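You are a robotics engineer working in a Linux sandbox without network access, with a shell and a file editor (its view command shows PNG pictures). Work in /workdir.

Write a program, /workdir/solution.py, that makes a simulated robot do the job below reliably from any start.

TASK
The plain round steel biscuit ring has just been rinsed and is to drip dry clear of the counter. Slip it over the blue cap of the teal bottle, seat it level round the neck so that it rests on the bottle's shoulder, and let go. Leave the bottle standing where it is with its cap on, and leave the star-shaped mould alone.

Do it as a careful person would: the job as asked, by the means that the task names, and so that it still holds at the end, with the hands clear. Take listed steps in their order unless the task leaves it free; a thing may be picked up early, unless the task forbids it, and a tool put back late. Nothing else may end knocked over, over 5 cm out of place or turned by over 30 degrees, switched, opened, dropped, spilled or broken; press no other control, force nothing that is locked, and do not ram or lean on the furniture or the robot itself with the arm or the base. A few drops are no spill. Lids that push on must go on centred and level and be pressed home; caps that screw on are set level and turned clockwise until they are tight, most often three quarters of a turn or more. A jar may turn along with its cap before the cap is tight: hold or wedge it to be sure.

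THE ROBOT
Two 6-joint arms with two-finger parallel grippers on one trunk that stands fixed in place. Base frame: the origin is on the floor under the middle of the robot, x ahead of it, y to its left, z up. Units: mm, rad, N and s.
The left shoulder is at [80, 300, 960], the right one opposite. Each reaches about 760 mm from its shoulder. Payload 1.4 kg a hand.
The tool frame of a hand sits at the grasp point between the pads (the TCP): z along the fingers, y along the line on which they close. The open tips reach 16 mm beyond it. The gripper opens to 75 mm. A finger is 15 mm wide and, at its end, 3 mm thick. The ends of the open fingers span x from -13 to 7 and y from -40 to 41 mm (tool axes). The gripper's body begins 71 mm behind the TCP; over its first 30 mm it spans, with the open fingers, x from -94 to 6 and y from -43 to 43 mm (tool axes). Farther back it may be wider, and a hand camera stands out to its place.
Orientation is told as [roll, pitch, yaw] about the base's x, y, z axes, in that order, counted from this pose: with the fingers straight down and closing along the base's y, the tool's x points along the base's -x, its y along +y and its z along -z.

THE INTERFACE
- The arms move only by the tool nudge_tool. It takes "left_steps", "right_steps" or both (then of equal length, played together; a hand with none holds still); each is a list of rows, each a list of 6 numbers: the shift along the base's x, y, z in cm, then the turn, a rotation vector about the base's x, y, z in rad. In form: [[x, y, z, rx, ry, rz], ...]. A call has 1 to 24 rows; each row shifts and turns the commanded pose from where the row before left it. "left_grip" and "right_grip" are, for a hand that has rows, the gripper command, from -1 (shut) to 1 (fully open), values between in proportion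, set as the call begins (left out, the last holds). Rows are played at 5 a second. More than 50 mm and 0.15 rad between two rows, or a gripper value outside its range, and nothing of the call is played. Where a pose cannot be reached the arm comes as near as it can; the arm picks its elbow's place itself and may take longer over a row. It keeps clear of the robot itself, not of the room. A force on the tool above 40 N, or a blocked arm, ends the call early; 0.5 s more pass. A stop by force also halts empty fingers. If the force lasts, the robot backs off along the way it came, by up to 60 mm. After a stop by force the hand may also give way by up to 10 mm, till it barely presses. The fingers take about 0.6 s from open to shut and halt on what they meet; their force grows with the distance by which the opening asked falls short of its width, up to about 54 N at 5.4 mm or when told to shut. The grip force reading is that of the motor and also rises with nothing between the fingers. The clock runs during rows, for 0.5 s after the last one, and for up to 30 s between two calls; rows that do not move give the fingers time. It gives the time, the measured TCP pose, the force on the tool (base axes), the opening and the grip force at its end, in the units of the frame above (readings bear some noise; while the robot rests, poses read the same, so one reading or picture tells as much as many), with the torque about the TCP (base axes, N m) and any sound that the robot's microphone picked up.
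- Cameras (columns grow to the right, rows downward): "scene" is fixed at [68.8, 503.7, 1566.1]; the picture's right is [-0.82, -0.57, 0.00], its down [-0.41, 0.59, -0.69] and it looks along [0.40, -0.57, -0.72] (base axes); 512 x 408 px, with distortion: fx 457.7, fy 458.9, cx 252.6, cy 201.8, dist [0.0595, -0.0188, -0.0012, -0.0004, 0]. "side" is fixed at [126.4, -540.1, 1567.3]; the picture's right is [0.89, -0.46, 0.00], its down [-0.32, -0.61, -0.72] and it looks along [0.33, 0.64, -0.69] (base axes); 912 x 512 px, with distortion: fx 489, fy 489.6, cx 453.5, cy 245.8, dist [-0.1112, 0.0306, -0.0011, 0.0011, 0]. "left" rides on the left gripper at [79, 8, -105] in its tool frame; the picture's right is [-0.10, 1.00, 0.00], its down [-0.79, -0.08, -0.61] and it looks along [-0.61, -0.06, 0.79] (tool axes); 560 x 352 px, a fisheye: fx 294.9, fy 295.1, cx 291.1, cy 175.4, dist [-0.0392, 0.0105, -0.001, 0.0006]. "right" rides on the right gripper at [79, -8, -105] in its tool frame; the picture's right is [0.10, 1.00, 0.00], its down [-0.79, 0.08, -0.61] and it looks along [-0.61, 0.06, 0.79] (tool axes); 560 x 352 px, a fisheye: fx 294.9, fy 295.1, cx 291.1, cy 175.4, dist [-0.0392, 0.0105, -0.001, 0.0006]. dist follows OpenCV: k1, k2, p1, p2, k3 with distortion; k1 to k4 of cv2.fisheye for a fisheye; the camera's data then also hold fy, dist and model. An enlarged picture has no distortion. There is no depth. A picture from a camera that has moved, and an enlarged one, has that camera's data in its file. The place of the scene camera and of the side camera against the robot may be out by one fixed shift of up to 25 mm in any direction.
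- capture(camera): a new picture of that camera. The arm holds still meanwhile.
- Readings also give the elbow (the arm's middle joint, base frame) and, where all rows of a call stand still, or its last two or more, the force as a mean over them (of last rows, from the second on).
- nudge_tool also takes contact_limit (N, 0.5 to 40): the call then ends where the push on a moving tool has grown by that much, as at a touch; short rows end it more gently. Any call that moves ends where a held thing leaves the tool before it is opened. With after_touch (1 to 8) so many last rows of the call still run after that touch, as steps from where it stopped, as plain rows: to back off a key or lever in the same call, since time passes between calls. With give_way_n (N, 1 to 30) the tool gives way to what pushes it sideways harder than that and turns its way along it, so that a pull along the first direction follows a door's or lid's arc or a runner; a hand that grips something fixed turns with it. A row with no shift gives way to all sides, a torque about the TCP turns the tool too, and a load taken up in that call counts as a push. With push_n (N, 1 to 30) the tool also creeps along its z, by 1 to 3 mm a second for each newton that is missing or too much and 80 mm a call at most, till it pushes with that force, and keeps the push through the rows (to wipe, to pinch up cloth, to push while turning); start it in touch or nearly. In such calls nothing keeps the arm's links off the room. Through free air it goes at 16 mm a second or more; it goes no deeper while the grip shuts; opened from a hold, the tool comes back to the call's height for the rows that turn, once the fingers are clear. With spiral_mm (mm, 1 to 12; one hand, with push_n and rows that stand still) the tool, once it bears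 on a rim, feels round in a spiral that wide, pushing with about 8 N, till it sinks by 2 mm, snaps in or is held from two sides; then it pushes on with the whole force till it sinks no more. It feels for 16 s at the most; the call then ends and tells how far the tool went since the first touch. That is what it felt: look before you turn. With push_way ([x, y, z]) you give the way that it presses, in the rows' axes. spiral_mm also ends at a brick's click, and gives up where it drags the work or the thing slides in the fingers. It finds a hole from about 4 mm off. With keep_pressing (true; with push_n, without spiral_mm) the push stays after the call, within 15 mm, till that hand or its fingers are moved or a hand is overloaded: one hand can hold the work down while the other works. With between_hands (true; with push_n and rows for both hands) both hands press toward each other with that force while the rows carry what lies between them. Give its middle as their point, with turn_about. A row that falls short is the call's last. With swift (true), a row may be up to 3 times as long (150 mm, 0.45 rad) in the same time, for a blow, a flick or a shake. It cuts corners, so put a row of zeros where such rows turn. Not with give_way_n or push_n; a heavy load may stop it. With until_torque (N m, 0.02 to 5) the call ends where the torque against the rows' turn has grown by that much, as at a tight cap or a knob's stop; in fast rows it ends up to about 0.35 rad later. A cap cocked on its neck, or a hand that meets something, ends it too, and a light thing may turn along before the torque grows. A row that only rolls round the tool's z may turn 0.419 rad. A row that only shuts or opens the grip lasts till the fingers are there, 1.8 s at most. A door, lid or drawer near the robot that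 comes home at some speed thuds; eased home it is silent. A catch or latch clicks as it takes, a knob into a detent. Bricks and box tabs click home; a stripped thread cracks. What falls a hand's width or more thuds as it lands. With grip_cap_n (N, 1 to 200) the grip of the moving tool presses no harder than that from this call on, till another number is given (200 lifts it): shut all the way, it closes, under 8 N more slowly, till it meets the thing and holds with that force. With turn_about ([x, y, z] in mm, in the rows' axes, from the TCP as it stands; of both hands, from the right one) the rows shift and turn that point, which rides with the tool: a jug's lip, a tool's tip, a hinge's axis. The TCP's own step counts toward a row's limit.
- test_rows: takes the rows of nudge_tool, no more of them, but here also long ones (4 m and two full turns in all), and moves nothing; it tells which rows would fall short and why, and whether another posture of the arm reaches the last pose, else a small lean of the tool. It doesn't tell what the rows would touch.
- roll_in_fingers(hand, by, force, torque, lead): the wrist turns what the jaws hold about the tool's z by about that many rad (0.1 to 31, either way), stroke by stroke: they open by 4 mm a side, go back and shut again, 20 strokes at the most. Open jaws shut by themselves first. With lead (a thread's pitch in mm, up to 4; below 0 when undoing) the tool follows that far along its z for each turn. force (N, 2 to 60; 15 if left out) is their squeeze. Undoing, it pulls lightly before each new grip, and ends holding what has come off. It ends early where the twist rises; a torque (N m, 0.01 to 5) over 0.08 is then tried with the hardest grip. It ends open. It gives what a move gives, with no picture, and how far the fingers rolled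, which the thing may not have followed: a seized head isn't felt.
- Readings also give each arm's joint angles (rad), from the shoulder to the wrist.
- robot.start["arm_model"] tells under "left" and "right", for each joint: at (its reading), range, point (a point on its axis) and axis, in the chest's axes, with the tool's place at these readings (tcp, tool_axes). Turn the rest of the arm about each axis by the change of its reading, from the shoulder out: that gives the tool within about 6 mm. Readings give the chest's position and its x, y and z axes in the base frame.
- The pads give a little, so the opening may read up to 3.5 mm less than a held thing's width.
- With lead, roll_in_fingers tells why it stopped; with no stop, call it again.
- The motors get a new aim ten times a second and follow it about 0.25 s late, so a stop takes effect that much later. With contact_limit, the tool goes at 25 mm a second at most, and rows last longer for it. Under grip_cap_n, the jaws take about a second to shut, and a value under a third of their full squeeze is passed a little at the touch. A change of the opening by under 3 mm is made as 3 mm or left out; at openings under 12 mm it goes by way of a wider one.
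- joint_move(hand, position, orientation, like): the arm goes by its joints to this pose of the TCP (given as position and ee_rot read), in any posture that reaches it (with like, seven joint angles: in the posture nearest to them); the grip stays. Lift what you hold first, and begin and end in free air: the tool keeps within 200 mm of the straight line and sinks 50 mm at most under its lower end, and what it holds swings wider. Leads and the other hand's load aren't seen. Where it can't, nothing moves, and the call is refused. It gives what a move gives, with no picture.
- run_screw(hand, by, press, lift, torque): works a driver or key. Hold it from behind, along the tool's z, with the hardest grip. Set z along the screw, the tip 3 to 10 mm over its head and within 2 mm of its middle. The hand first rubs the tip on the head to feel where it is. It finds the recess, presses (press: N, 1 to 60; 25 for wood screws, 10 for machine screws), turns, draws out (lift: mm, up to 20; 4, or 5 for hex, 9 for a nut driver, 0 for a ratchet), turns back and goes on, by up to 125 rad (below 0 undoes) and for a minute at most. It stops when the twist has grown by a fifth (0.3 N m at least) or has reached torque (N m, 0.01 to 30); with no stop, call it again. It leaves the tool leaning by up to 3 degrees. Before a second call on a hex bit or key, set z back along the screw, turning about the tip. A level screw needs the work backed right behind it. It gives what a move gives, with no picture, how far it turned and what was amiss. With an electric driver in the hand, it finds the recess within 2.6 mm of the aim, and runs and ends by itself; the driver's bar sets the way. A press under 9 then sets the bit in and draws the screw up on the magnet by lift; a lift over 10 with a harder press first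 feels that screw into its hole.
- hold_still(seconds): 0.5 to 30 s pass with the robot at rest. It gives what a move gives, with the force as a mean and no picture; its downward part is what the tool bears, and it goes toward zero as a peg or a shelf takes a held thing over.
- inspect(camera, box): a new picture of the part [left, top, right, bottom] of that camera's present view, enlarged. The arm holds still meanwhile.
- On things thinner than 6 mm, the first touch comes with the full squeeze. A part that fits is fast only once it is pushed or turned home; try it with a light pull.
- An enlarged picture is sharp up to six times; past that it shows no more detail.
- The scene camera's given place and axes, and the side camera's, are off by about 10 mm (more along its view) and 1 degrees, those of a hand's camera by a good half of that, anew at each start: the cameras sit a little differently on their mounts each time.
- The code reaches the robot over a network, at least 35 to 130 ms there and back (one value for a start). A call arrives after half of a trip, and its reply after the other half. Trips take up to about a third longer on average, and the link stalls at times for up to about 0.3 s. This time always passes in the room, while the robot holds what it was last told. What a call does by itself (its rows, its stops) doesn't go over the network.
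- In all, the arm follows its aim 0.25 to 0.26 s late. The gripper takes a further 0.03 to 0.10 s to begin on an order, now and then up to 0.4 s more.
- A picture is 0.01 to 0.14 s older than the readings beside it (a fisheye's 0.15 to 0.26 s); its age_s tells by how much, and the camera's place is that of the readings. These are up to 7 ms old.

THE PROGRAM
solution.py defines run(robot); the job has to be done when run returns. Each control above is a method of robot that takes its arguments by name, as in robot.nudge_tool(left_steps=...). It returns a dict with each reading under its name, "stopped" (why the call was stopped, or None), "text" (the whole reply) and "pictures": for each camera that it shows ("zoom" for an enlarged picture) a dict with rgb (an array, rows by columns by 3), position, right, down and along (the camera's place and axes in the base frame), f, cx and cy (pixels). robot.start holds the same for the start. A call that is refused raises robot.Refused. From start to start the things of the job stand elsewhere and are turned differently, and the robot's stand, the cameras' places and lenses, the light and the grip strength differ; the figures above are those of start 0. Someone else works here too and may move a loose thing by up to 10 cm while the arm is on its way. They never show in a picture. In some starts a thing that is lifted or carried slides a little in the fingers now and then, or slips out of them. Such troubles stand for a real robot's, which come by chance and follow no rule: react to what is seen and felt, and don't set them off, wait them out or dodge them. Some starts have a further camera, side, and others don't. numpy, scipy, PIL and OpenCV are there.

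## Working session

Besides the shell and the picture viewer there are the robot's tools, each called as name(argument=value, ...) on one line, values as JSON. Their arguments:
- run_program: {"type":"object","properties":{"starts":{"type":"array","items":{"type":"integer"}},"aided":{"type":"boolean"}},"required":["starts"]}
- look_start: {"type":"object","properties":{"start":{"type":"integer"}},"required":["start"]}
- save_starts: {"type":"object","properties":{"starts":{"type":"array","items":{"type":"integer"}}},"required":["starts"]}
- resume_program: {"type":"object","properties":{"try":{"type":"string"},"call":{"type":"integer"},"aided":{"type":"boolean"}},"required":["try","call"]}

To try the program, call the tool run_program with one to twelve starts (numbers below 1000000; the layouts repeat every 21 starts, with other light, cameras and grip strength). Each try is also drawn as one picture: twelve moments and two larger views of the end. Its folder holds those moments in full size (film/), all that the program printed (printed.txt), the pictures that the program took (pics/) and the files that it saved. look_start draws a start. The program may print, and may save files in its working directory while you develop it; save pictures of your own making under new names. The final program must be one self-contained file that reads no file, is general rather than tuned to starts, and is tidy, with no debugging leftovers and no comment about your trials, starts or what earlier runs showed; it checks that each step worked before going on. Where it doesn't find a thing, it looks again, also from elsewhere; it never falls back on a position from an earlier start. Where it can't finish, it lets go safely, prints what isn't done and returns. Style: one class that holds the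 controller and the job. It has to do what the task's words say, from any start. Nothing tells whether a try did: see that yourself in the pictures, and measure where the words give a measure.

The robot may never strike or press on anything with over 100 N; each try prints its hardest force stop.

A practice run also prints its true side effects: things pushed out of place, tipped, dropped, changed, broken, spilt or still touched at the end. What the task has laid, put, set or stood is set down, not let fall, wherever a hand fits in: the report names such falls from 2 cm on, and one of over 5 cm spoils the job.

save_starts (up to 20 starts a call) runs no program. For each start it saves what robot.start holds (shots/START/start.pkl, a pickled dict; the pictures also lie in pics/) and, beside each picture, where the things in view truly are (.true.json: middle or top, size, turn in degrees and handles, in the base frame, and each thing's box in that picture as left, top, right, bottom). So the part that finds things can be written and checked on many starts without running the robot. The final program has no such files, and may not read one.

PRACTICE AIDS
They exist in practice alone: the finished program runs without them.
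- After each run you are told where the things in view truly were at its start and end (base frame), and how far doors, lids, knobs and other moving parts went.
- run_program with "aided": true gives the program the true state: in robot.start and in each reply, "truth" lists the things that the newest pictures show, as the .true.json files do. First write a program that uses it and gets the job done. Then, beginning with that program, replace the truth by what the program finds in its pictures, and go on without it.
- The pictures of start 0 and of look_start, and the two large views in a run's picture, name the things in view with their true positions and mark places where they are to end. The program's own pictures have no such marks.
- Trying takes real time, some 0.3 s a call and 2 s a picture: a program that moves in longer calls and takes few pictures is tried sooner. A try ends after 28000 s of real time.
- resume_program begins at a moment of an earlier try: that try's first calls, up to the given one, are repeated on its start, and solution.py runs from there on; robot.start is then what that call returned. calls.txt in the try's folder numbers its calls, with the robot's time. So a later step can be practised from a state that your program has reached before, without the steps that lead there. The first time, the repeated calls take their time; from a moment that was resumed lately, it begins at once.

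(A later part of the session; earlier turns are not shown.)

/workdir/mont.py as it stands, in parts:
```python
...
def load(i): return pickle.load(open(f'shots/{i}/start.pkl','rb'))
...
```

run_program(starts=[4], aided=true)

```text
start 4: the program ran to its end; ended at 1 s after 10 calls; force stops 0; side effects: none; picture: runs/003_start4/film.png
truly, at the start (base frame, mm): round biscuit mould middle [590.0, -10.0, 909.0], turned -90.0 degrees; hand gel bottle middle [530.0, 120.0, 958.0], turned -90.0 degrees; coin middle [550.0, -250.0, 901.0], turned -90.0 degrees; fried pastel middle [582.0, 292.0, 916.0], turned -85.0 degrees; pastel tray middle [580.0, 400.0, 907.0], turned -90.0 degrees; fried pastel middle [579.0, 400.0, 916.0], turned -87.0 degrees; debit card middle [520.0, -100.0, 900.0], turned -78.0 degrees; lid middle [530.0, 120.0, 1011.0], turned -90.0 degrees; fried pastel middle [580.0, 509.0, 916.0], turned -88.0 degrees; star biscuit mould middle [630.0, -143.0, 909.0], turned -90.0 degrees; terminal confirm key middle [707.0, -248.0, 931.0], slid to -0.0 (shut 0.0, open 4.0); terminal zero key middle [707.0, -220.0, 931.0], slid to -0.0 (shut 0.0, open 4.0); terminal clear key middle [707.0, -192.0, 931.0], slid to -0.0 (shut 0.0, open 4.0); cash drawer middle [646.0, -550.0, 941.0], slid to 0.0 (shut 0.0, open 272.0); terminal nine key middle [732.0, -248.0, 931.0], slid to -0.0 (shut 0.0, open 4.0); terminal eight key middle [732.0, -220.0, 931.0], slid to -0.0 (shut 0.0, open 4.0)
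truly, at the end (base frame, mm): round biscuit mould middle [590.0, -10.0, 909.0], turned -90.0 degrees; hand gel bottle middle [530.0, 120.0, 958.0], turned -90.0 degrees; coin middle [550.0, -250.0, 901.0], turned -90.0 degrees; fried pastel middle [582.0, 292.0, 916.0], turned -85.0 degrees; pastel tray middle [580.0, 400.0, 907.0], turned -90.0 degrees; fried pastel middle [579.0, 400.0, 916.0], turned -87.0 degrees; debit card middle [520.0, -100.0, 900.0], turned -78.0 degrees; lid middle [530.0, 120.0, 1011.0], turned -90.0 degrees; fried pastel middle [580.0, 509.0, 916.0], turned -88.0 degrees; star biscuit mould middle [630.0, -143.0, 909.0], turned -90.0 degrees; terminal confirm key middle [707.0, -248.0, 931.0], slid to -0.0 (shut 0.0, open 4.0); terminal zero key middle [707.0, -220.0, 931.0], slid to -0.0 (shut 0.0, open 4.0); terminal clear key middle [707.0, -192.0, 931.0], slid to -0.0 (shut 0.0, open 4.0); cash drawer middle [646.0, -550.0, 941.0], slid to 0.0 (shut 0.0, open 272.0); terminal nine key middle [732.0, -248.0, 931.0], slid to -0.0 (shut 0.0, open 4.0); terminal eight key middle [732.0, -220.0, 931.0], slid to -0.0 (shut 0.0, open 4.0)
truly, parts that move: terminal confirm key slides from 0 (shut) to 4 (open) mm: -0 at the start, -0 to -0 on the way, -0 at the end; terminal zero key slides from 0 (shut) to 4 (open) mm: -0 at the start, -0 to -0 on the way, -0 at the end; terminal clear key slides from 0 (shut) to 4 (open) mm: -0 at the start, -0 to -0 on the way, -0 at the end; cash drawer slides from 0 (shut) to 272 (open) mm: 0 at the start, 0 to 0 on the way, 0 at the end; terminal nine key slides from 0 (shut) to 4 (open) mm: -0 at the start, -0 to -0 on the way, -0 at the end; terminal eight key slides from 0 (shut) to 4 (open)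 mm: -0 at the start, -0 to -0 on the way, -0 at the end
0, 909.0], 'size': [52.0, 49.0, 18.0], 'yaw': -90.0, 'tilt': 0, 'foot_top_z': [900.0, 918.0]}, {'name': 'hand gel bottle', 'centre': [530.0, 120.0, 958.0], 'size': [71.0, 71.0, 116.0], 'yaw': -90.0, 'tilt': 0, 'foot_top_z': [900.0, 1016.0]}, {'name': 'coin', 'centre': [550.0, -250.0, 901.0], 'size': [24.0, 24.0, 2.0], 'yaw': -90.0, 'tilt': 0, 'foot_top_z': [900.0, 902.0]}, {'name': 'fried pastel', 'centre': [582.0, 292.0, 916.0], 'size': [101.0, 63.0, 24.0], 'yaw': -85.0, 'tilt': 0, 'foot_top_z': [904.0, 928.0]}, {'name': 'pastel tray', 'centre': [580.0, 400.0, 907.0], 'size': [360.0, 140.0, 15.0], 'yaw': -90.0, 'tilt': 0, 'foot_top_z': [900.0, 915.0]}, {'name': 'fried pastel', 'centre': [579.0, 400.0, 916.0], 'size': [101.0, 63.0, 24.0], 'yaw': -87.0, 'tilt': 0, 'foot_top_z': [904.0, 928.0]}, {'name': 'debit card', 'centre': [520.0, -100.0, 900.0], 'size': [86.0, 54.0, 1.0], 'yaw': -78.0, 'tilt': 0, 'foot_top_z': [900.0, 901.0]}, {'name': 'lid', 'centre': [530.0, 120.0, 1011.0], 'size': [30.0, 30.0, 16.0], 'yaw': -90.0, 'tilt': 0, 'foot_top_z': [1003.0, 1019.0]}, {'name': 'fried pastel', 'centre': [580.0, 509.0, 916.0], 'size': [101.0, 63.0, 24.0], 'yaw': -88.0, 'tilt': 0, 'foot_top_z': [904.0, 928.0]}, {'name': 'star biscuit mould', 'centre': [630.0, -143.0, 909.0], 'size': [58.0, 61.0, 18.0], 'yaw': -90.0, 'tilt': 0, 'foot_top_z': [900.0, 918.0]}, {'name': 'terminal confirm key', 'centre': [707.0, -248.0, 931.0], 'handles': [[707.0, -248.0, 935.0]], 'moves': 'slides', 'axis': [0.0, 0.0, -1.0], 'now': -0.0, 'shut_open': [0.0, 4.0]}, {'name': 'terminal zero key', 'centre': [707.0, -220.0, 931.0], 'handles': [[707.0, -220.0, 935.0]], 'moves': 'slides', 'axis': [0.0, 0.0, -1.0], 'now': -0.0, 'shut_open': [0.0, 4.0]},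 {'name': 'terminal clear key', 'centre': [707.0, -192.0, 931.0], 'handles': [[707.0, -192.0, 935.0]], 'moves': 'slides', 'axis': [0.0, 0.0, -1.0], 'now': -0.0, 'shut_open': [0.0, 4.0]}, {'name': 'cash drawer', 'centre': [646.0, -550.0, 941.0], 'handles': [[488.0, -550.0, 943.0]], 'moves': 'slides', 'axis': [-1.0, 0.0, 0.0], 'now': 0.0, 'shut_open': [0.0, 272.0]}, {'name': 'terminal nine key', 'centre': [732.0, -248.0, 931.0], 'handles': [[732.0, -248.0, 935.0]], 'moves': 'slides', 'axis': [0.0, 0.0, -1.0], 'now': -0.0, 'shut_open': [0.0, 4.0]}, {'name': 'terminal eight key', 'centre': [732.0, -220.0, 931.0], 'handles': [[732.0, -220.0, 935.0]], 'moves': 'slides', 'axis': [0.0, 0.0, -1.0], 'now': -0.0, 'shut_open': [0.0, 4.0]}], 'pictures': {}}
```

```bash
cd /workdir; ls -R runs | head -60; cut -c1-900 runs/003_start4/printed.txt; cat runs/003_start4/calls.txt; python3 -c "
import pickle,cv2,numpy as np
o=pickle.load(open('runs/003_start4/zooms.pkl','rb'))
ims=[cv2.resize(z['rgb'],(500,500)) for z in o]
while len(ims)<8: ims.append(np.zeros_like(ims[0]))
cv2.imwrite('pics/z.png',np.vstack([np.hstack(ims[:4]),np.hstack(ims[4:])])[...,::-1])
"
```

```text
runs:
003_start4

runs/003_start4:
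calls.txt
film
film.png
pics
printed.txt
solution.py
zooms.pkl

runs/003_start4/film:
00_0s.png
01_0s.png
02_0s.png
03_0s.png
04_0s.png
05_0s.png
06_1s.png
07_1s.png
08_1s.png
09_1s.png
10_1s.png
11_1s.png

runs/003_start4/pics:
000_left.json
000_left.png
000_right.json
000_right.png
000_scene.json
000_scene.png
000_side.json
000_side.png
001_zoom.json
001_zoom.png
002_zoom.json
002_zoom.png
003_zoom.json
003_zoom.png
004_zoom.json
004_zoom.png
005_zoom.json
005_zoom.png
006_zoom.json
006_zoom.png
007_zoom.json
007_zoom.png
008_zoom.json
008_zoom.png
<class 'list'> [{'name': 'round biscuit mould', 'centre': [590.0, -10.0, 909.0], 'size': [52.0, 49.0, 18.0], 'yaw': -90.0, 'tilt': 0, 'foot_top_z': [900.0, 918.0]}, {'name': 'hand gel bottle', 'centre': [530.0, 120.0, 958.0], 'size': [71.0, 71.0, 116.0], 'yaw': -90.0, 'tilt': 0, 'foot_top_z': [900.0, 1016.0]}, {'name': 'coin', 'centre': [550.0, -250.0, 901.0], 'size': [24.0, 24.0, 2.0], 'yaw': -90.0, 'tilt': 0, 'foot_top_z': [900.0, 902.0]}, {'name': 'fried pastel', 'centre': [582.0, 292.0, 916.0], 'size': [101.0, 63.0, 24.0], 'yaw': -85.0, 'tilt': 0, 'foot_top_z': [904.0, 928.0]}, {'name': 'pastel tray', 'c
scene [292, 307, 362, 377] {'position': array([1070.9, -316. , 1462.5]), 'right': array([0.373 , 0.9279, 0.    ]), 'down': array([ 0.4688, -0.1884, -0.863 ]), 'along': array([-0.8007,  0.3219, -0.5052]), 'f': 3232.4, 'cx': -181.9, 'cy': -617.6, 'age_s': 0.061, 'rgb': (410, 512, 3)}
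5.91 times; it has an f, cx and cy of its own ['stopped', 'text', '5.91 times; it has an f, cx and cy of its own', 'truth', 'pictures']
scene [337, 214, 437, 314] {'position': array([1070.9, -316. , 1462.5]), 'right': array([0.373 , 0.9279, 0.    ]), 'down': array([ 0.4688, -0.1884, -0.863 ]), 'along': array([-0.8007,  0.3219, -0.5052]), 'f': 2254.0, 'cx': -294.8, 'cy': -50.1, 'age_s': 0.054, 'rgb': (410, 512, 3)}
4.12 times; it has an f, cx and cy of its own ['stopped', 'text', '4.12 times; it has an f, cx and cy of its own', 'truth', 'pictures']
scene [309, 93, 489, 273] {'position': array([1070.9, -316. , 1462.5]), 'right': array([0.373 , 0.9279, 0.    ]), 'down': array([ 0.4688, -0.1884, -0.863 ]), 'along': array([-0.8007,  0.3219, -0.5052]), 'f': 1251.8, 'cx': -76.2, 'cy': 247.2, 'age_s': 0.047, 'rgb': (410, 512, 3)}
2.29 times; it has an f, cx and cy of its own ['stopped', 'text', '2.29 times; it has an f, cx and cy of its own', 'truth', 'pictures']
scene [0, 159, 172, 339] {'position': array([1070.9, -316. , 1462.5]), 'right': array([0.373 , 0.9279, 0.    ]), 'down': array([ 0.4688, -0.1884, -0.863 ]), 'along': array([-0.8007,  0.3219, -0.5052]), 'f': 1253.4, 'cx': 593.0, 'cy': 97.4, 'age_s': 0.107, 'rgb': (410, 512, 3)}
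2.29 times; it has an f, cx and cy of its own ['stopped', 'text', '2.29 times; it has an f, cx and cy of its own', 'truth', 'pictures']
side [346, 180, 416, 250] {'position': array([-113.5,  644.6, 1842.3]), 'right': array([-0.7858, -0.6185,  0.    ]), 'down': array([-0.454 ,  0.5767, -0.6792]), 'along': array([ 0.4201, -0.5337, -0.734 ]), 'f': 4734.9, 'cx': 988.7, 'cy': 482.8, 'age_s': 0.084, 'rgb': (514, 912, 3)}
7.33 times; it has an f, cx and cy of its own ['stopped', 'text', '7.33 times; it has an f, cx and cy of its own', 'truth', 'pictures']
side [305, 196, 405, 296] {'position': array([-113.5,  644.6, 1842.3]), 'right': array([-0.7858, -0.6185,  0.    ]), 'down': array([-0.454 ,  0.5767, -0.6792]), 'along': array([ 0.4201, -0.5337, -0.734 ]), 'f': 3303.0, 'cx': 962.2, 'cy': 255.7, 'age_s': 0.087, 'rgb': (514, 912, 3)}
5.11 times; it has an f, cx and cy of its own ['stopped', 'text', '5.11 times; it has an f, cx and cy of its own', 'truth', 'pictures']
side [290, 290, 470, 470] {'position': array([-113.5,  644.6, 1842.3]), 'right': array([-0.7858, -0.6185,  0.    ]), 'down': array([-0.454 ,  0.5767, -0.6792]), 'along': array([ 0.4201, -0.5337, -0.734 ]), 'f': 1796.5, 'cx': 665.2, 'cy': -122.8, 'age_s': 0.09, 'rgb': (514, 912, 3)}
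2.78 times; it has an f, cx and cy of its own ['stopped', 'text', '2.78 times; it has an f, cx and cy of its own', 'truth', 'pictures']
side [486, 91, 666, 271] {'position': array([-113.5,  644.6, 1842.3]), 'right': array([-0.7858, -0.6185,  0.    ]), 'down': array([-0.454 ,  0.5767, -0.6792]), 'along': array([ 0.4201, -0.5337, -0.734 ]), 'f': 1818.6, 'cx': 106.4, 'cy': 441.8, 'age_s': 0.083, 'rgb': (514, 912, 3)}
2.81 times; it has an f, cx and cy of its own ['stopped', 'text', '2.81 times; it has an f, cx and cy of its own', 'truth', 'pictures']
{'stopped': None, 'text': 'left hand would fall short: row 2 (row 2: joint 4 at its end (1 is at the shoulder); short by 387.0 mm and 0.0 rad; no clear posture reaches the last pose from here)', 'left hand would fall short': 'row 2 (row 2: joint 4 at its end (1 is at the shoulder); short by 387.0 mm and 0.0 rad; no clear posture reaches the last pose from here)', 'truth': [{'name': 'round biscuit mould', 'centre': [590.0, -10.0, 909.0], 'size': [52.0, 49.0, 18.0], 'yaw': -90.0, 'tilt': 0, 'foot_top_z': [900.0, 918.0]}, {'name': 'hand gel bottle', 'centre': [530.0, 120.0, 958.0], 'size': [71.0, 71.0, 116.0], 'yaw': -90.0, 'tilt': 0, 'foot_top_z': [900.0, 1016.0]}, {'name': 'coin', 'centre': [550.0, -250.0, 901.0], 'size': [24.0, 24.0, 2.0], 'yaw': -90.0, 'tilt': 0, 'foot_top_z': [900.0, 902.0]}, {'name': 'fried pastel', 'centre': [582.0, 292.0, 916.0], 'size': [101.0, 63.0, 24.0], 'yaw': 
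{'stopped': None, 'text': 'every row is in reach', 'every row is in reach': '', 'truth': [{'name': 'round biscuit mould', 'centre': [590.0, -10.0, 909.0], 'size': [52.0, 49.0, 18.0], 'yaw': -90.0, 'tilt': 0, 'foot_top_z': [900.0, 918.0]}, {'name': 'hand gel bottle', 'centre': [530.0, 120.0, 958.0], 'size': [71.0, 71.0, 116.0], 'yaw': -90.0, 'tilt': 0, 'foot_top_z': [900.0, 1016.0]}, {'name': 'coin', 'centre': [550.0, -250.0, 901.0], 'size': [24.0, 24.0, 2.0], 'yaw': -90.0, 'tilt': 0, 'foot_top_z': [900.0, 902.0]}, {'name': 'fried pastel', 'centre': [582.0, 292.0, 916.0], 'size': [101.0, 63.0, 24.0], 'yaw': -85.0, 'tilt': 0, 'foot_top_z': [904.0, 928.0]}, {'name': 'pastel tray', 'centre': [580.0, 400.0, 907.0], 'size': [360.0, 140.0, 15.0], 'yaw': -90.0, 'tilt': 0, 'foot_top_z': [900.0, 915.0]}, {'name': 'fried pastel', 'centre': [579.0, 400.0, 916.0], 'size': [101.0, 63.0, 24.0], 'yaw': 
1 0.1 s inspect
2 0.1 s inspect
3 0.2 s inspect
4 0.2 s inspect
5 0.3 s inspect
6 0.4 s inspect
7 0.5 s inspect
8 0.5 s inspect
9 0.6 s test_rows
10 0.6 s test_rows
```

View /workdir/pics/z.png

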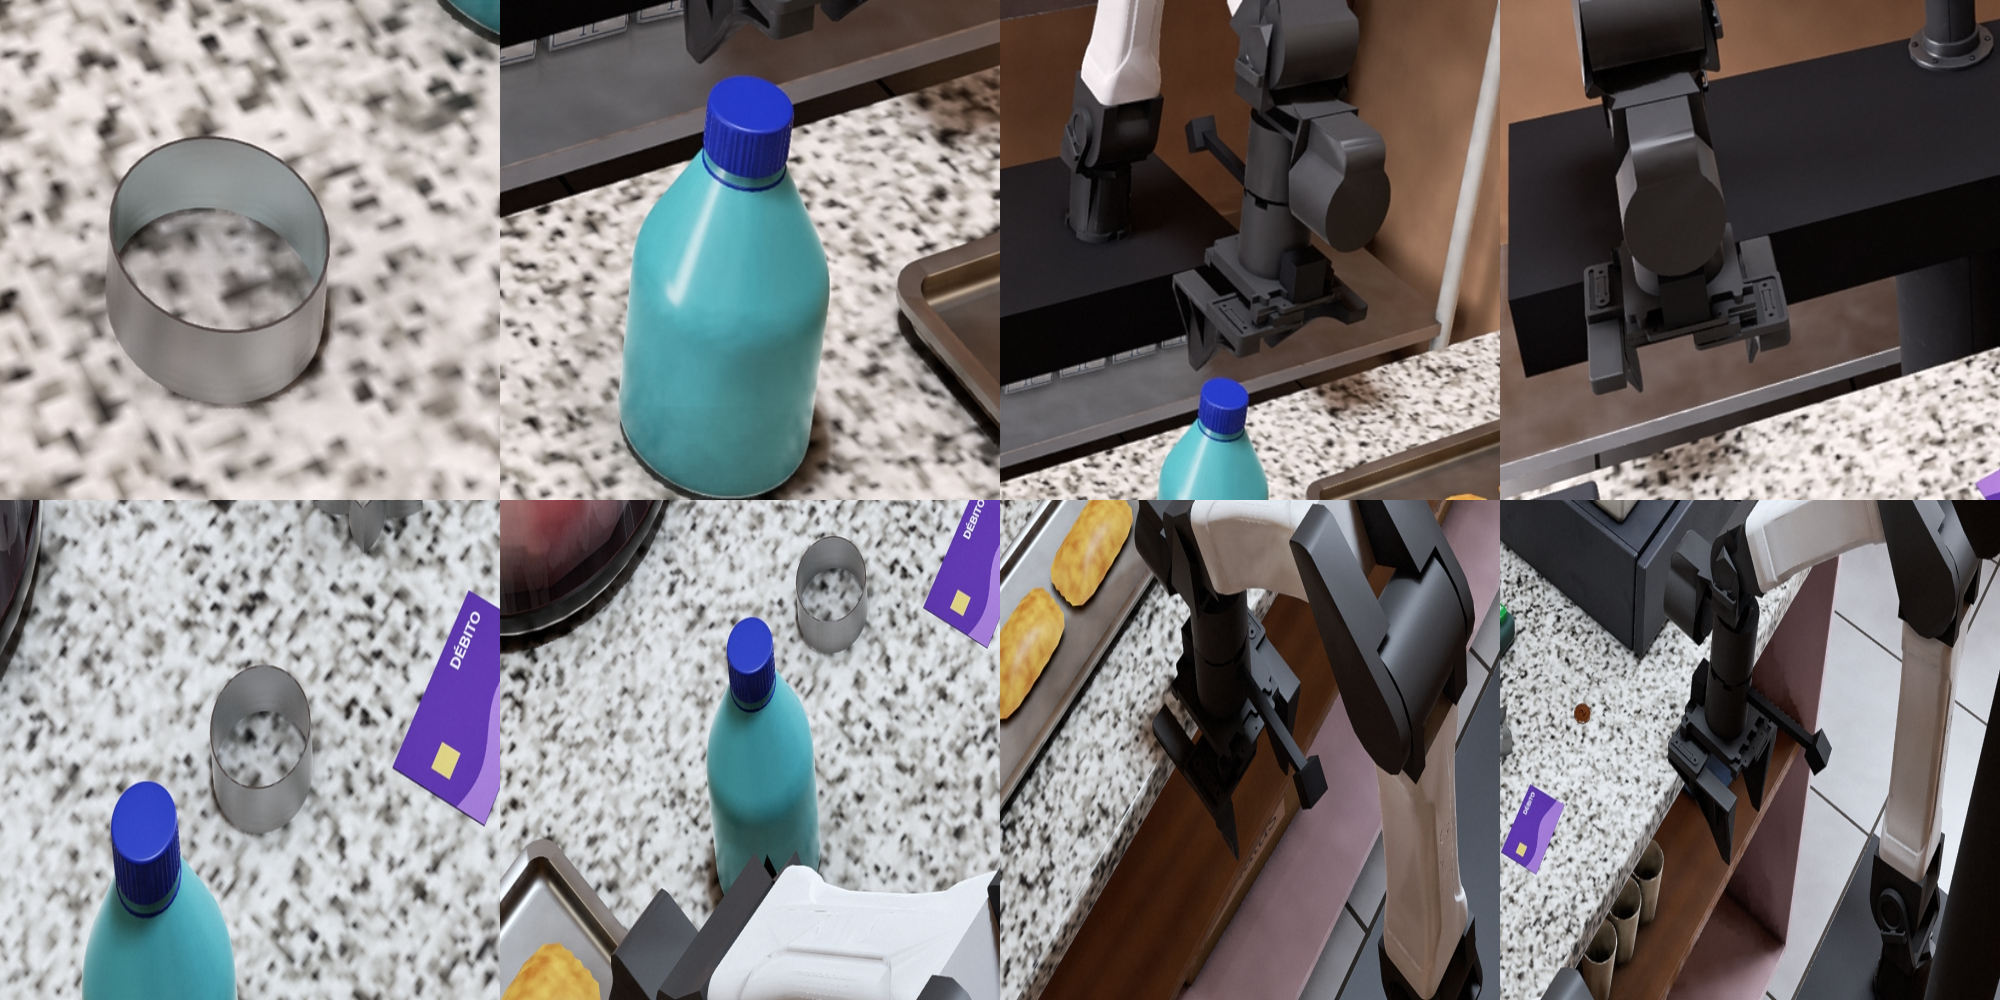

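```bash
cd /workdir; cat > solution.py <<'E'
import numpy as np, cv2, pickle
from scipy.spatial.transform import Rotation as Rot
DOWN=np.diag([-1.,1,-1])
def proj(p,X):
    R=np.array([p['right'],p['down'],p['along']]); c=R@(np.array(X,float)-p['position'])
    K=np.array([[p['f'],0,p['cx']],[0,p.get('fy',p['f']),p['cy']],[0,0,1]])
    return cv2.projectPoints(c[None],np.zeros(3),np.zeros(3),K,np.array(p['dist'],float))[0].ravel()
def att(az,tilt): return Rot.from_euler('xyz',[0,-np.radians(tilt),az]).as_matrix()@DOWN
class X:
    def __init__(s,robot,hand):
        s.r=robot; s.h=hand; s.last=robot.start; s.cp,s.cR=s.pose(); s.log=[]
    def pose(s):
        return np.array(s.last[s.h+'_position']),Rot.from_euler('xyz',s.last[s.h+'_ee_rot']).as_matrix()@DOWN
    def go(s,p,R,step=25,**kw):
        d=np.array(p)-s.cp; w=Rot.from_matrix(R@s.cR.T).as_rotvec()
        n=int(max(1,np.ceil(np.linalg.norm(d)/step),np.ceil(np.linalg.norm(w)/0.1)))
        rows=[[*map(float,d/n/10),*map(float,w/n)]]*n+[[0]*6]*2
        s.last=s.r.nudge_tool(**{s.h+'_steps':rows},**kw); s.cp=np.array(p,float); s.cR=R
        q,Q=s.pose()
        print('go',np.round(p,1),'err',np.round(q-p,1),np.round(np.degrees(Rot.from_matrix(Q@R.T).as_rotvec()),1),s.last['stopped'],s.last[s.h+'_contact_force'],s.last[s.h+'_width'],s.last[s.h+'_gripper_force'],s.last[s.h+'_joint angles'],list(s.last['pictures']))
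    def snap(s,tag,zoom=None):
        r=s.r.capture(camera=s.h); e=dict(tag=tag,hand=r['pictures'][s.h],pose=s.pose(),truth=r.get('truth'))
        if zoom is not None:
            for cam in ['scene','side']:
                p=s.r.start['pictures'][cam]; u,v=proj(p,zoom); h=55; H,W=p['rgb'].shape[:2]
                e[cam]=s.r.inspect(camera=cam,box=[int(max(0,u-h)),int(max(0,v-h)),int(min(W,u+h)),int(min(H,v+h))])['pictures']['zoom']
        s.log.append(e); pickle.dump(s.log,open('log.pkl','wb'))
def run(robot):
    th={t['name']:t for t in robot.start['truth']}
    ring=np.array(th['round biscuit mould']['centre']); cap=np.array(th['lid']['centre'])
    x=X(robot,'left'); base=np.array([60,300,0.])
    d=ring-base; az=np.arctan2(d[1],d[0]); u=np.array([np.cos(az),np.sin(az),0])
    p0=x.cp.copy()
    x.go(p0+[0,0,100],att(0,15)); print(x.last['text'])
    x.go(p0+[40,0,200],att(0,35))
    x.go(ring-u*170+[0,0,180],att(az,30)); x.snap('far')
    x.go(ring-u*100+[0,0,140],att(az,35)); x.snap('far2')
    x.go(ring-u*50+[0,0,100],att(az,42)); x.snap('mid')
    x.go(ring-u*20+[0,0,70],att(az,45)); x.snap('near',ring-u*50+[0,0,50])
    x.go(ring+[0,0,50],att(az,45)); x.snap('near2',ring-u*50+[0,0,40])
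    x.go(ring+[0,0,50],att(az,45),left_grip=-1); x.go(ring+[0,0,50],att(az,45)); x.snap('shut')
    x.go(ring+[0,0,50],att(az,45),left_grip=0.33); x.go(ring+[0,0,50],att(az,45)); x.snap('50')
    x.go(ring-u*60+[0,0,160],att(az,45),left_grip=1)
    d=cap-base; az=np.arctan2(d[1],d[0]); u=np.array([np.cos(az),np.sin(az),0])
    x.go(cap-u*40+[0,0,70],att(az,45)); x.snap('cap',cap+[0,0,20])
    x.go(cap+[0,0,45],att(az,45)); x.snap('cap2',cap+[0,0,20])
E
python3 - <<'E'
import numpy as np
for z in (918,1000,1040,1060):
    print(z,[ (t,int(20+np.sqrt(516**2-(z-960+240.5*np.cos(np.radians(t))+43*np.sin(np.radians(t)))**2)+240.5*np.sin(np.radians(t))-43*np.cos(np.radians(t)))) for t in (30,35,40,45,50,55,60,70)])
E
```

```text
918 [(30, 583), (35, 606), (40, 628), (45, 650), (50, 671), (55, 691), (60, 709), (70, 740)]
1000 [(30, 542), (35, 567), (40, 592), (45, 616), (50, 639), (55, 662), (60, 683), (70, 720)]
1040 [(30, 515), (35, 541), (40, 567), (45, 592), (50, 617), (55, 641), (60, 664), (70, 705)]
1060 [(30, 499), (35, 526), (40, 552), (45, 579), (50, 605), (55, 630), (60, 653), (70, 696)]
```

run_program(starts=[4], aided=true)

```text
start 4: the program ran to its end; ended at 25 s after 31 calls; force stops 0; side effects: none; picture: runs/004_start4/film.png
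truly, at the start (base frame, mm): round biscuit mould middle [590.0, -10.0, 909.0], turned -90.0 degrees; hand gel bottle middle [530.0, 120.0, 958.0], turned -90.0 degrees; coin middle [550.0, -250.0, 901.0], turned -90.0 degrees; fried pastel middle [582.0, 292.0, 916.0], turned -85.0 degrees; pastel tray middle [580.0, 400.0, 907.0], turned -90.0 degrees; fried pastel middle [579.0, 400.0, 916.0], turned -87.0 degrees; debit card middle [520.0, -100.0, 900.0], turned -78.0 degrees; lid middle [530.0, 120.0, 1011.0], turned -90.0 degrees; fried pastel middle [580.0, 509.0, 916.0], turned -88.0 degrees; star biscuit mould middle [630.0, -143.0, 909.0], turned -90.0 degrees; terminal confirm key middle [707.0, -248.0, 931.0], slid to -0.0 (shut 0.0, open 4.0); terminal zero key middle [707.0, -220.0, 931.0], slid to -0.0 (shut 0.0, open 4.0); terminal clear key middle [707.0, -192.0, 931.0], slid to -0.0 (shut 0.0, open 4.0); cash drawer middle [646.0, -550.0, 941.0], slid to 0.0 (shut 0.0, open 272.0); terminal nine key middle [732.0, -248.0, 931.0], slid to -0.0 (shut 0.0, open 4.0); terminal eight key middle [732.0, -220.0, 931.0], slid to -0.0 (shut 0.0, open 4.0)
truly, at the end (base frame, mm): round biscuit mould middle [590.0, -10.0, 909.0], turned -90.0 degrees; hand gel bottle middle [530.0, 120.0, 958.0], turned -90.0 degrees; lid middle [530.0, 120.0, 1011.0], turned -90.0 degrees; fried pastel middle [582.0, 292.0, 916.0], turned -85.0 degrees; coin middle [550.0, -250.0, 901.0], turned -90.0 degrees; debit card middle [520.0, -100.0, 900.0], turned -78.0 degrees; star biscuit mould middle [630.0, -143.0, 909.0], turned -90.0 degrees; fried pastel middle [579.0, 400.0, 916.0], turned -87.0 degrees; pastel tray middle [580.0, 400.0, 907.0], turned -90.0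 degrees; clear cake dome middle [840.0, 70.0, 958.0], turned -90.0 degrees; strawberry cake middle [840.0, 70.0, 942.0], turned -90.0 degrees; black cake base middle [840.0, 70.0, 910.0], turned -90.0 degrees; terminal clear key middle [707.0, -192.0, 931.0], slid to -0.0 (shut 0.0, open 4.0); terminal seven key middle [732.0, -192.0, 931.0], slid to -0.0 (shut 0.0, open 4.0); terminal zero key middle [707.0, -220.0, 931.0], slid to -0.0 (shut 0.0, open 4.0); terminal four key middle [757.0, -192.0, 931.0], slid to -0.0 (shut 0.0, open 4.0)
truly, parts that move: terminal confirm key slides from 0 (shut) to 4 (open) mm: -0 at the start, -0 to -0 on the way, -0 at the end; terminal zero key slides from 0 (shut) to 4 (open) mm: -0 at the start, -0 to -0 on the way, -0 at the end; terminal clear key slides from 0 (shut) to 4 (open) mm: -0 at the start, -0 to -0 on the way, -0 at the end; cash drawer slides from 0 (shut) to 272 (open) mm: 0 at the start, 0 to 0 on the way, 0 at the end; terminal nine key slides from 0 (shut) to 4 (open) mm: -0 at the start, -0 to -0 on the way, -0 at the end; terminal eight key slides from 0 (shut) to 4 (open) mm: -0 at the start, -0 to -0 on the way, -0 at the end; terminal seven key slides from 0 (shut) to 4 (open) mm: -0 at the start, -0 to -0 on the way, -0 at the end; terminal four key slides from 0 (shut) to 4 (open) mm: -0 at the start, -0 to -0 on the way, -0 at the end
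0
left_gripper_force: 0.0
left_joint angles: [0.005, -0.166, 0.0, 1.957, 1.101, 1.566, 0.002]
left_elbow: [36.9, 300.0, 1219.8]
right_position: [305.4, -300.1, 884.6]
right_ee_rot: [0.009, 0.0, 0.0]
right_contact_force: [0.4, 0.2, 0.0]
right_mean force: [-0.13, 0.05, -0.12]
right_ft_torque: [-0.03, 0.01, -0.02]
right_width: 75.0
right_gripper_force: 0.2
right_joint angles: [-0.005, 0.138, 0.0, 2.066, 0.937, 1.562, -0.005]
right_elbow: [116.1, -299.9, 1221.0]
left joints allow a turn about the tool's z of: [2.094, -2.094]
chest position: [-0.1, -0.1, 960.1]
chest axes: [[1.0, 0.0, 0.0], [0.0, 1.0, 0.0], [0.0, 0.0, 1.0]]
go [ 346.   298.4 1084.8] err [-1.2 -0.2 -5.5] [-0.2  1.4  0. ] None [-0.2, 0.4, -1.8] 75.0 0.1 [0.005, -0.26, 0.0, 1.71, 1.103, 1.571, 0.007] []
go [ 443.3   75.8 1089. ] err [-0.2  1.5  3.5] [-0.2 -0.3  0.7] None [-5.3, 2.4, -4.9] 75.0 0.0 [0.527, 0.482, 0.0, 0.796, 1.333, 1.576, 0.009] []
go [ 503.7   40.5 1049. ] err [-2.7  1.6  3.3] [0.1 0.3 0.3] None [-5.8, 4.0, -4.4] 75.0 0.1 [0.529, 0.656, 0.0, 0.721, 1.157, 1.574, 0.005] []
go [ 546.8   15.2 1009. ] err [-0.6  0.3  7.1] [-0.4 -0.5  0.1] None [1.1, -1.0, 1.7] 75.0 0.0 [0.529, 0.686, 0.0, 0.892, 0.819, 1.571, 0.002] []
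go [5.727e+02 1.000e-01 9.790e+02] err [-2.3  0.3  6.1] [-0.1  0.   0. ] None [-4.6, 2.1, -1.7] 75.0 0.0 [0.531, 0.768, 0.0, 0.901, 0.689, 1.571, 0.002] []
go [590. -10. 959.] err [-1.5  0.4  4.2] [-0.1 -0.2  0.1] None [-7.1, 4.3, -2.4] 75.0 0.1 [0.529, 0.88, 0.0, 0.791, 0.684, 1.571, 0.002] []
go [590. -10. 959.] err [ 0.  -0.5  3.8] [-0.3 -0.2  0. ] None [0.7, -0.8, 0.8] 0.0 33.9 [0.529, 0.887, 0.0, 0.782, 0.682, 1.571, 0.002] []
go [590. -10. 959.] err [ 0.  -0.5  3.8] [-0.3 -0.2  0. ] None [1.5, -0.9, 1.3] 0.0 34.0 [0.529, 0.887, 0.0, 0.782, 0.682, 1.571, 0.002] []
go [590. -10. 959.] err [-0.7  0.3  1.2] [-0.1  0.   0.2] None [-6.7, 3.8, -2.1] 50.1 0.1 [0.529, 0.887, 0.0, 0.787, 0.682, 1.571, 0.002] []
go [590. -10. 959.] err [-0.6  0.3  1.3] [-0.1  0.   0.2] None [-5.8, 2.5, -2.0] 50.1 0.1 [0.529, 0.887, 0.0, 0.787, 0.682, 1.571, 0.002] []
go [ 538.2   20.3 1069. ] err [  2.6  -1.5 -11.5] [0.4 0.9 0. ] None [0.0, 0.1, -1.3] 75.0 0.0 [0.529, 0.696, 0.0, 0.714, 0.963, 1.569, 0.002] []
go [ 492.6  134.3 1081. ] err [ 0.8 -2.4 -3.8] [ 0.3  0.5 -0. ] None [3.1, -2.1, 2.8] 75.0 0.0 [0.372, 0.244, 0.0, 1.312, 0.81, 1.576, 0.003] []
go [ 530.  120. 1056.] err [-4.7 -0.4 -1.6] [0.3 0.5 0. ] None [-4.8, 2.0, -3.1] 75.0 0.1 [0.372, 0.368, 0.0, 1.241, 0.757, 1.576, 0.003] []
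```

```bash
cd /workdir; python3 -c "
import pickle,cv2,numpy as np
o=pickle.load(open('runs/004_start4/log.pkl','rb'))
ims=[e['hand']['rgb'].copy() for e in o]
for e,i in zip(o,ims): cv2.putText(i,e['tag'],(5,25),0,0.9,(255,255,0),2)
while len(ims)<9: ims.append(np.zeros_like(ims[0]))
cv2.imwrite('pics/z.png',np.vstack([np.hstack(ims[k:k+3]) for k in (0,3,6)])[...,::-1])
ims=[e['scene']['rgb'] for e in o if 'scene' in e]
cv2.imwrite('pics/z2.png',np.hstack(ims)[...,::-1])
"
```

```text
(no output)
```

View /workdir/pics/z.png

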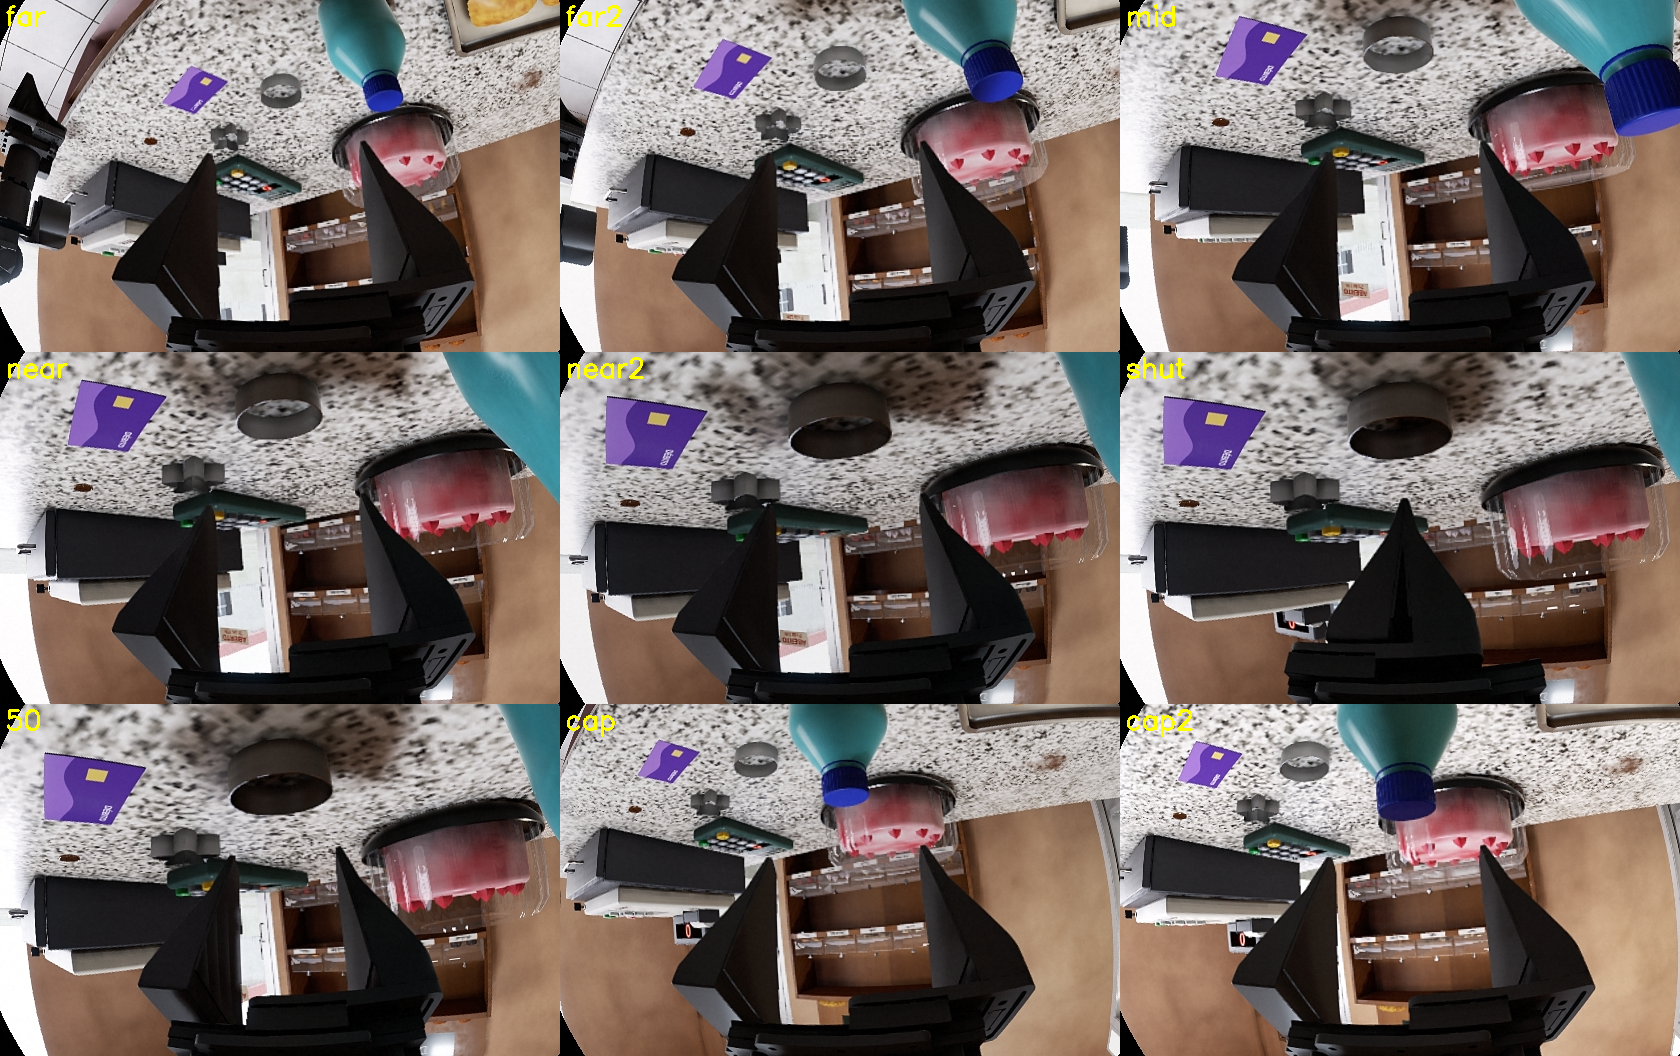

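View /workdir/pics/z2.png

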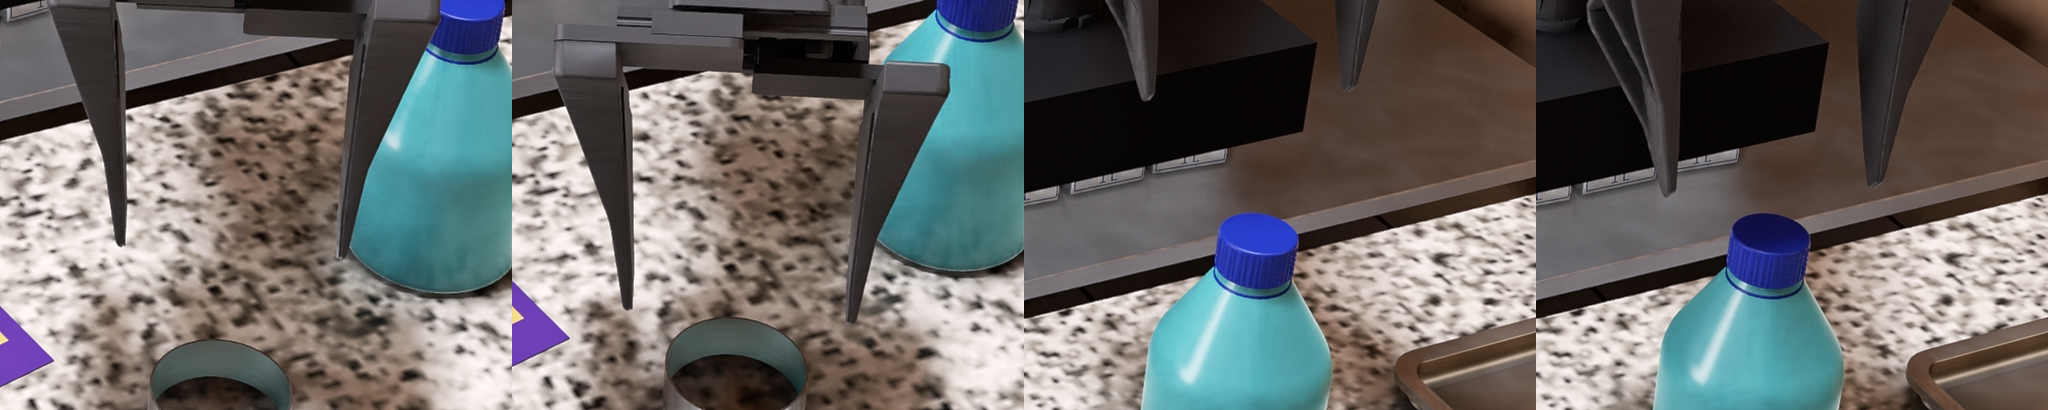

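```bash
cd /workdir; python3 - <<'E'
s=open('solution.py').read()
s=s[:s.index('def run(robot)')]
s=s.replace("print('go',","open('moves.txt','a').write(' '.join(map(str,('go',").replace("list(s.last['pictures']))","s.last['clock'])))+'\\n')")
s=s.replace("        if zoom is not None:","""        if box is not None: e['zoom']=s.r.inspect(camera=s.h,box=box)['pictures']['zoom']
        if zoom is not None:""").replace("zoom=None)","zoom=None,box=None)")
open('xlib.py','w').write(s)
open('solution.py','w').write(s+'''
def run(robot):
    np.set_printoptions(suppress=True)
    th={t['name']:t for t in robot.start['truth']}
    ring=np.array(th['round biscuit mould']['centre']); cap=np.array(th['lid']['centre'])
    x=X(robot,'right'); base=np.array([60,-300,0.])
    d=ring-base; az=np.arctan2(d[1],d[0]); u=np.array([np.cos(az),np.sin(az),0]); v=np.array([-u[1],u[0],0]); Z=np.array([0,0,1.])
    p0=x.cp.copy(); B=[170,0,410,220]
    x.snap('start',box=[170,100,410,250])
    x.go(p0+[0,0,100],att(0,15))
    x.go(p0+[0,0,200],att(0,35))
    x.go(ring-u*100+[0,0,140],att(az,35)); x.snap('far2',box=[200,0,380,140])
    x.go(ring-u*50+[0,0,100],att(az,45)); x.snap('mid',box=B)
    R=att(az,45); p=ring+[0,0,70]
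    x.go(p,R)
    for dirn in (-Z,Z,u,-u,v,-v):
        for k in range(8):
            p=p+dirn*2; x.go(p,R)
    for k in range(3):
        x.last=robot.hold_still(seconds=2); open('moves.txt','a').write(str(x.pose()[0]-p)+'\\n')
    x.go(ring+[0,0,40],R); x.snap('n40',ring+[0,0,30]-u*60,box=B)
    x.go(ring+[0,0,20],R); x.snap('n20',ring+[0,0,30]-u*60,box=B)
    x.go(ring+[0,0,10],R,contact_limit=10); x.snap('n10',ring+[0,0,30]-u*60,box=B)
    x.go(ring+[0,0,10],R,right_grip=-1,grip_cap_n=15); x.go(ring+[0,0,10],R);  x.snap('grip',ring+[0,0,30]-u*60,box=B)
    x.go(ring-u*40+[0,0,140],R); x.snap('lift',box=B)
    d=cap-base; az=np.arctan2(d[1],d[0]); u=np.array([np.cos(az),np.sin(az),0])
    x.go(cap-u*40+[0,0,50],att(az,50)); x.snap('cap',cap+[0,0,0],box=B)
    x.go(cap+[0,0,40],att(az,52)); x.snap('cap2',cap+[0,0,20],box=B)
''')
E
```

```text
(no output)
```

run_program(starts=[3], aided=true)

```text
start 3: the program ran to its end; ended at 92 s after 96 calls; force stops 0; side effects: round cutter is still touched; picture: runs/005_start3/film.png
truly, at the start (base frame, mm): round biscuit mould middle [640.0, -110.0, 909.0], turned -90.0 degrees; hand gel bottle middle [580.0, 20.0, 958.0], turned -90.0 degrees; debit card middle [570.0, -200.0, 900.0], turned -78.0 degrees; coin middle [600.0, -350.0, 901.0], turned -90.0 degrees; pastel tray middle [630.0, 300.0, 907.0], turned -90.0 degrees; fried pastel middle [629.0, 300.0, 916.0], turned -87.0 degrees; fried pastel middle [632.0, 192.0, 916.0], turned -85.0 degrees; fried pastel middle [630.0, 409.0, 916.0], turned -88.0 degrees; star biscuit mould middle [680.0, -243.0, 909.0], turned -90.0 degrees; lid middle [580.0, 20.0, 1011.0], turned -90.0 degrees; terminal clear key middle [757.0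, -292.0, 931.0], slid to -0.0 (shut 0.0, open 4.0); terminal zero key middle [757.0, -320.0, 931.0], slid to -0.0 (shut 0.0, open 4.0); terminal confirm key middle [757.0, -348.0, 931.0], slid to -0.0 (shut 0.0, open 4.0); warm display switch middle [579.0, 630.0, 945.0], turned to 0.0 degrees (shut 0.0, open 60.0); terminal seven key middle [782.0, -292.0, 931.0], slid to -0.0 (shut 0.0, open 4.0); terminal eight key middle [782.0, -320.0, 931.0], slid to -0.0 (shut 0.0, open 4.0)
truly, at the end (base frame, mm): round biscuit mould middle [579.0, 19.0, 1046.0], turned -76.0 degrees; hand gel bottle middle [580.0, 20.0, 958.0], turned -90.0 degrees; lid middle [580.0, 20.0, 1011.0], turned -90.0 degrees; fried pastel middle [632.0, 192.0, 916.0], turned -85.0 degrees; pastel tray middle [630.0, 300.0, 907.0], turned -90.0 degrees; fried pastel middle [629.0, 300.0, 916.0], turned -87.0 degrees; fried pastel middle [630.0, 409.0, 916.0], turned -88.0 degrees; debit card middle [570.0, -200.0, 900.0], turned -78.0 degrees; star biscuit mould middle [680.0, -243.0, 909.0], turned -90.0 degrees; clear cake dome middle [890.0, -30.0, 958.0], turned -90.0 degrees; strawberry cake middle [890.0, -30.0, 942.0], turned -90.0 degrees; black cake base middle [890.0, -30.0, 910.0], turned -90.0 degrees; terminal clear key middle [757.0, -292.0, 931.0], slid to -0.0 (shut 0.0, open 4.0); warm display switch middle [579.0, 630.0, 945.0], turned to 0.0 degrees (shut 0.0, open 60.0); terminal seven key middle [782.0, -292.0, 931.0], slid to -0.0 (shut 0.0, open 4.0); coin middle [600.0, -350.0, 901.0], turned -90.0 degrees
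truly, parts that move: terminal clear key slides from 0 (shut) to 4 (open) mm: -0 at the start, -0 to -0 on the way, -0 at the end; terminal zero key slides from 0 (shut) to 4 (open) mm: -0 at the start, -0 to -0 on the way, -0 at the end; terminal confirm key slides from 0 (shut) to 4 (open) mm: -0 at the start, -0 to -0 on the way, -0 at the end; warm display switch turns from 0 (shut) to 60 (open) degrees: 0 at the start, 0 to 0 on the way, 0 at the end; terminal seven key slides from 0 (shut) to 4 (open) mm: -0 at the start, -0 to -0 on the way, -0 at the end; terminal eight key slides from 0 (shut) to 4 (open) mm: -0 at the start, -0 to -0 on the way, -0 at the end; terminal four key slides from 0 (shut) to 4 (open) mm: -0 at the start, -0 to -0 on the way, -0 at the end
```

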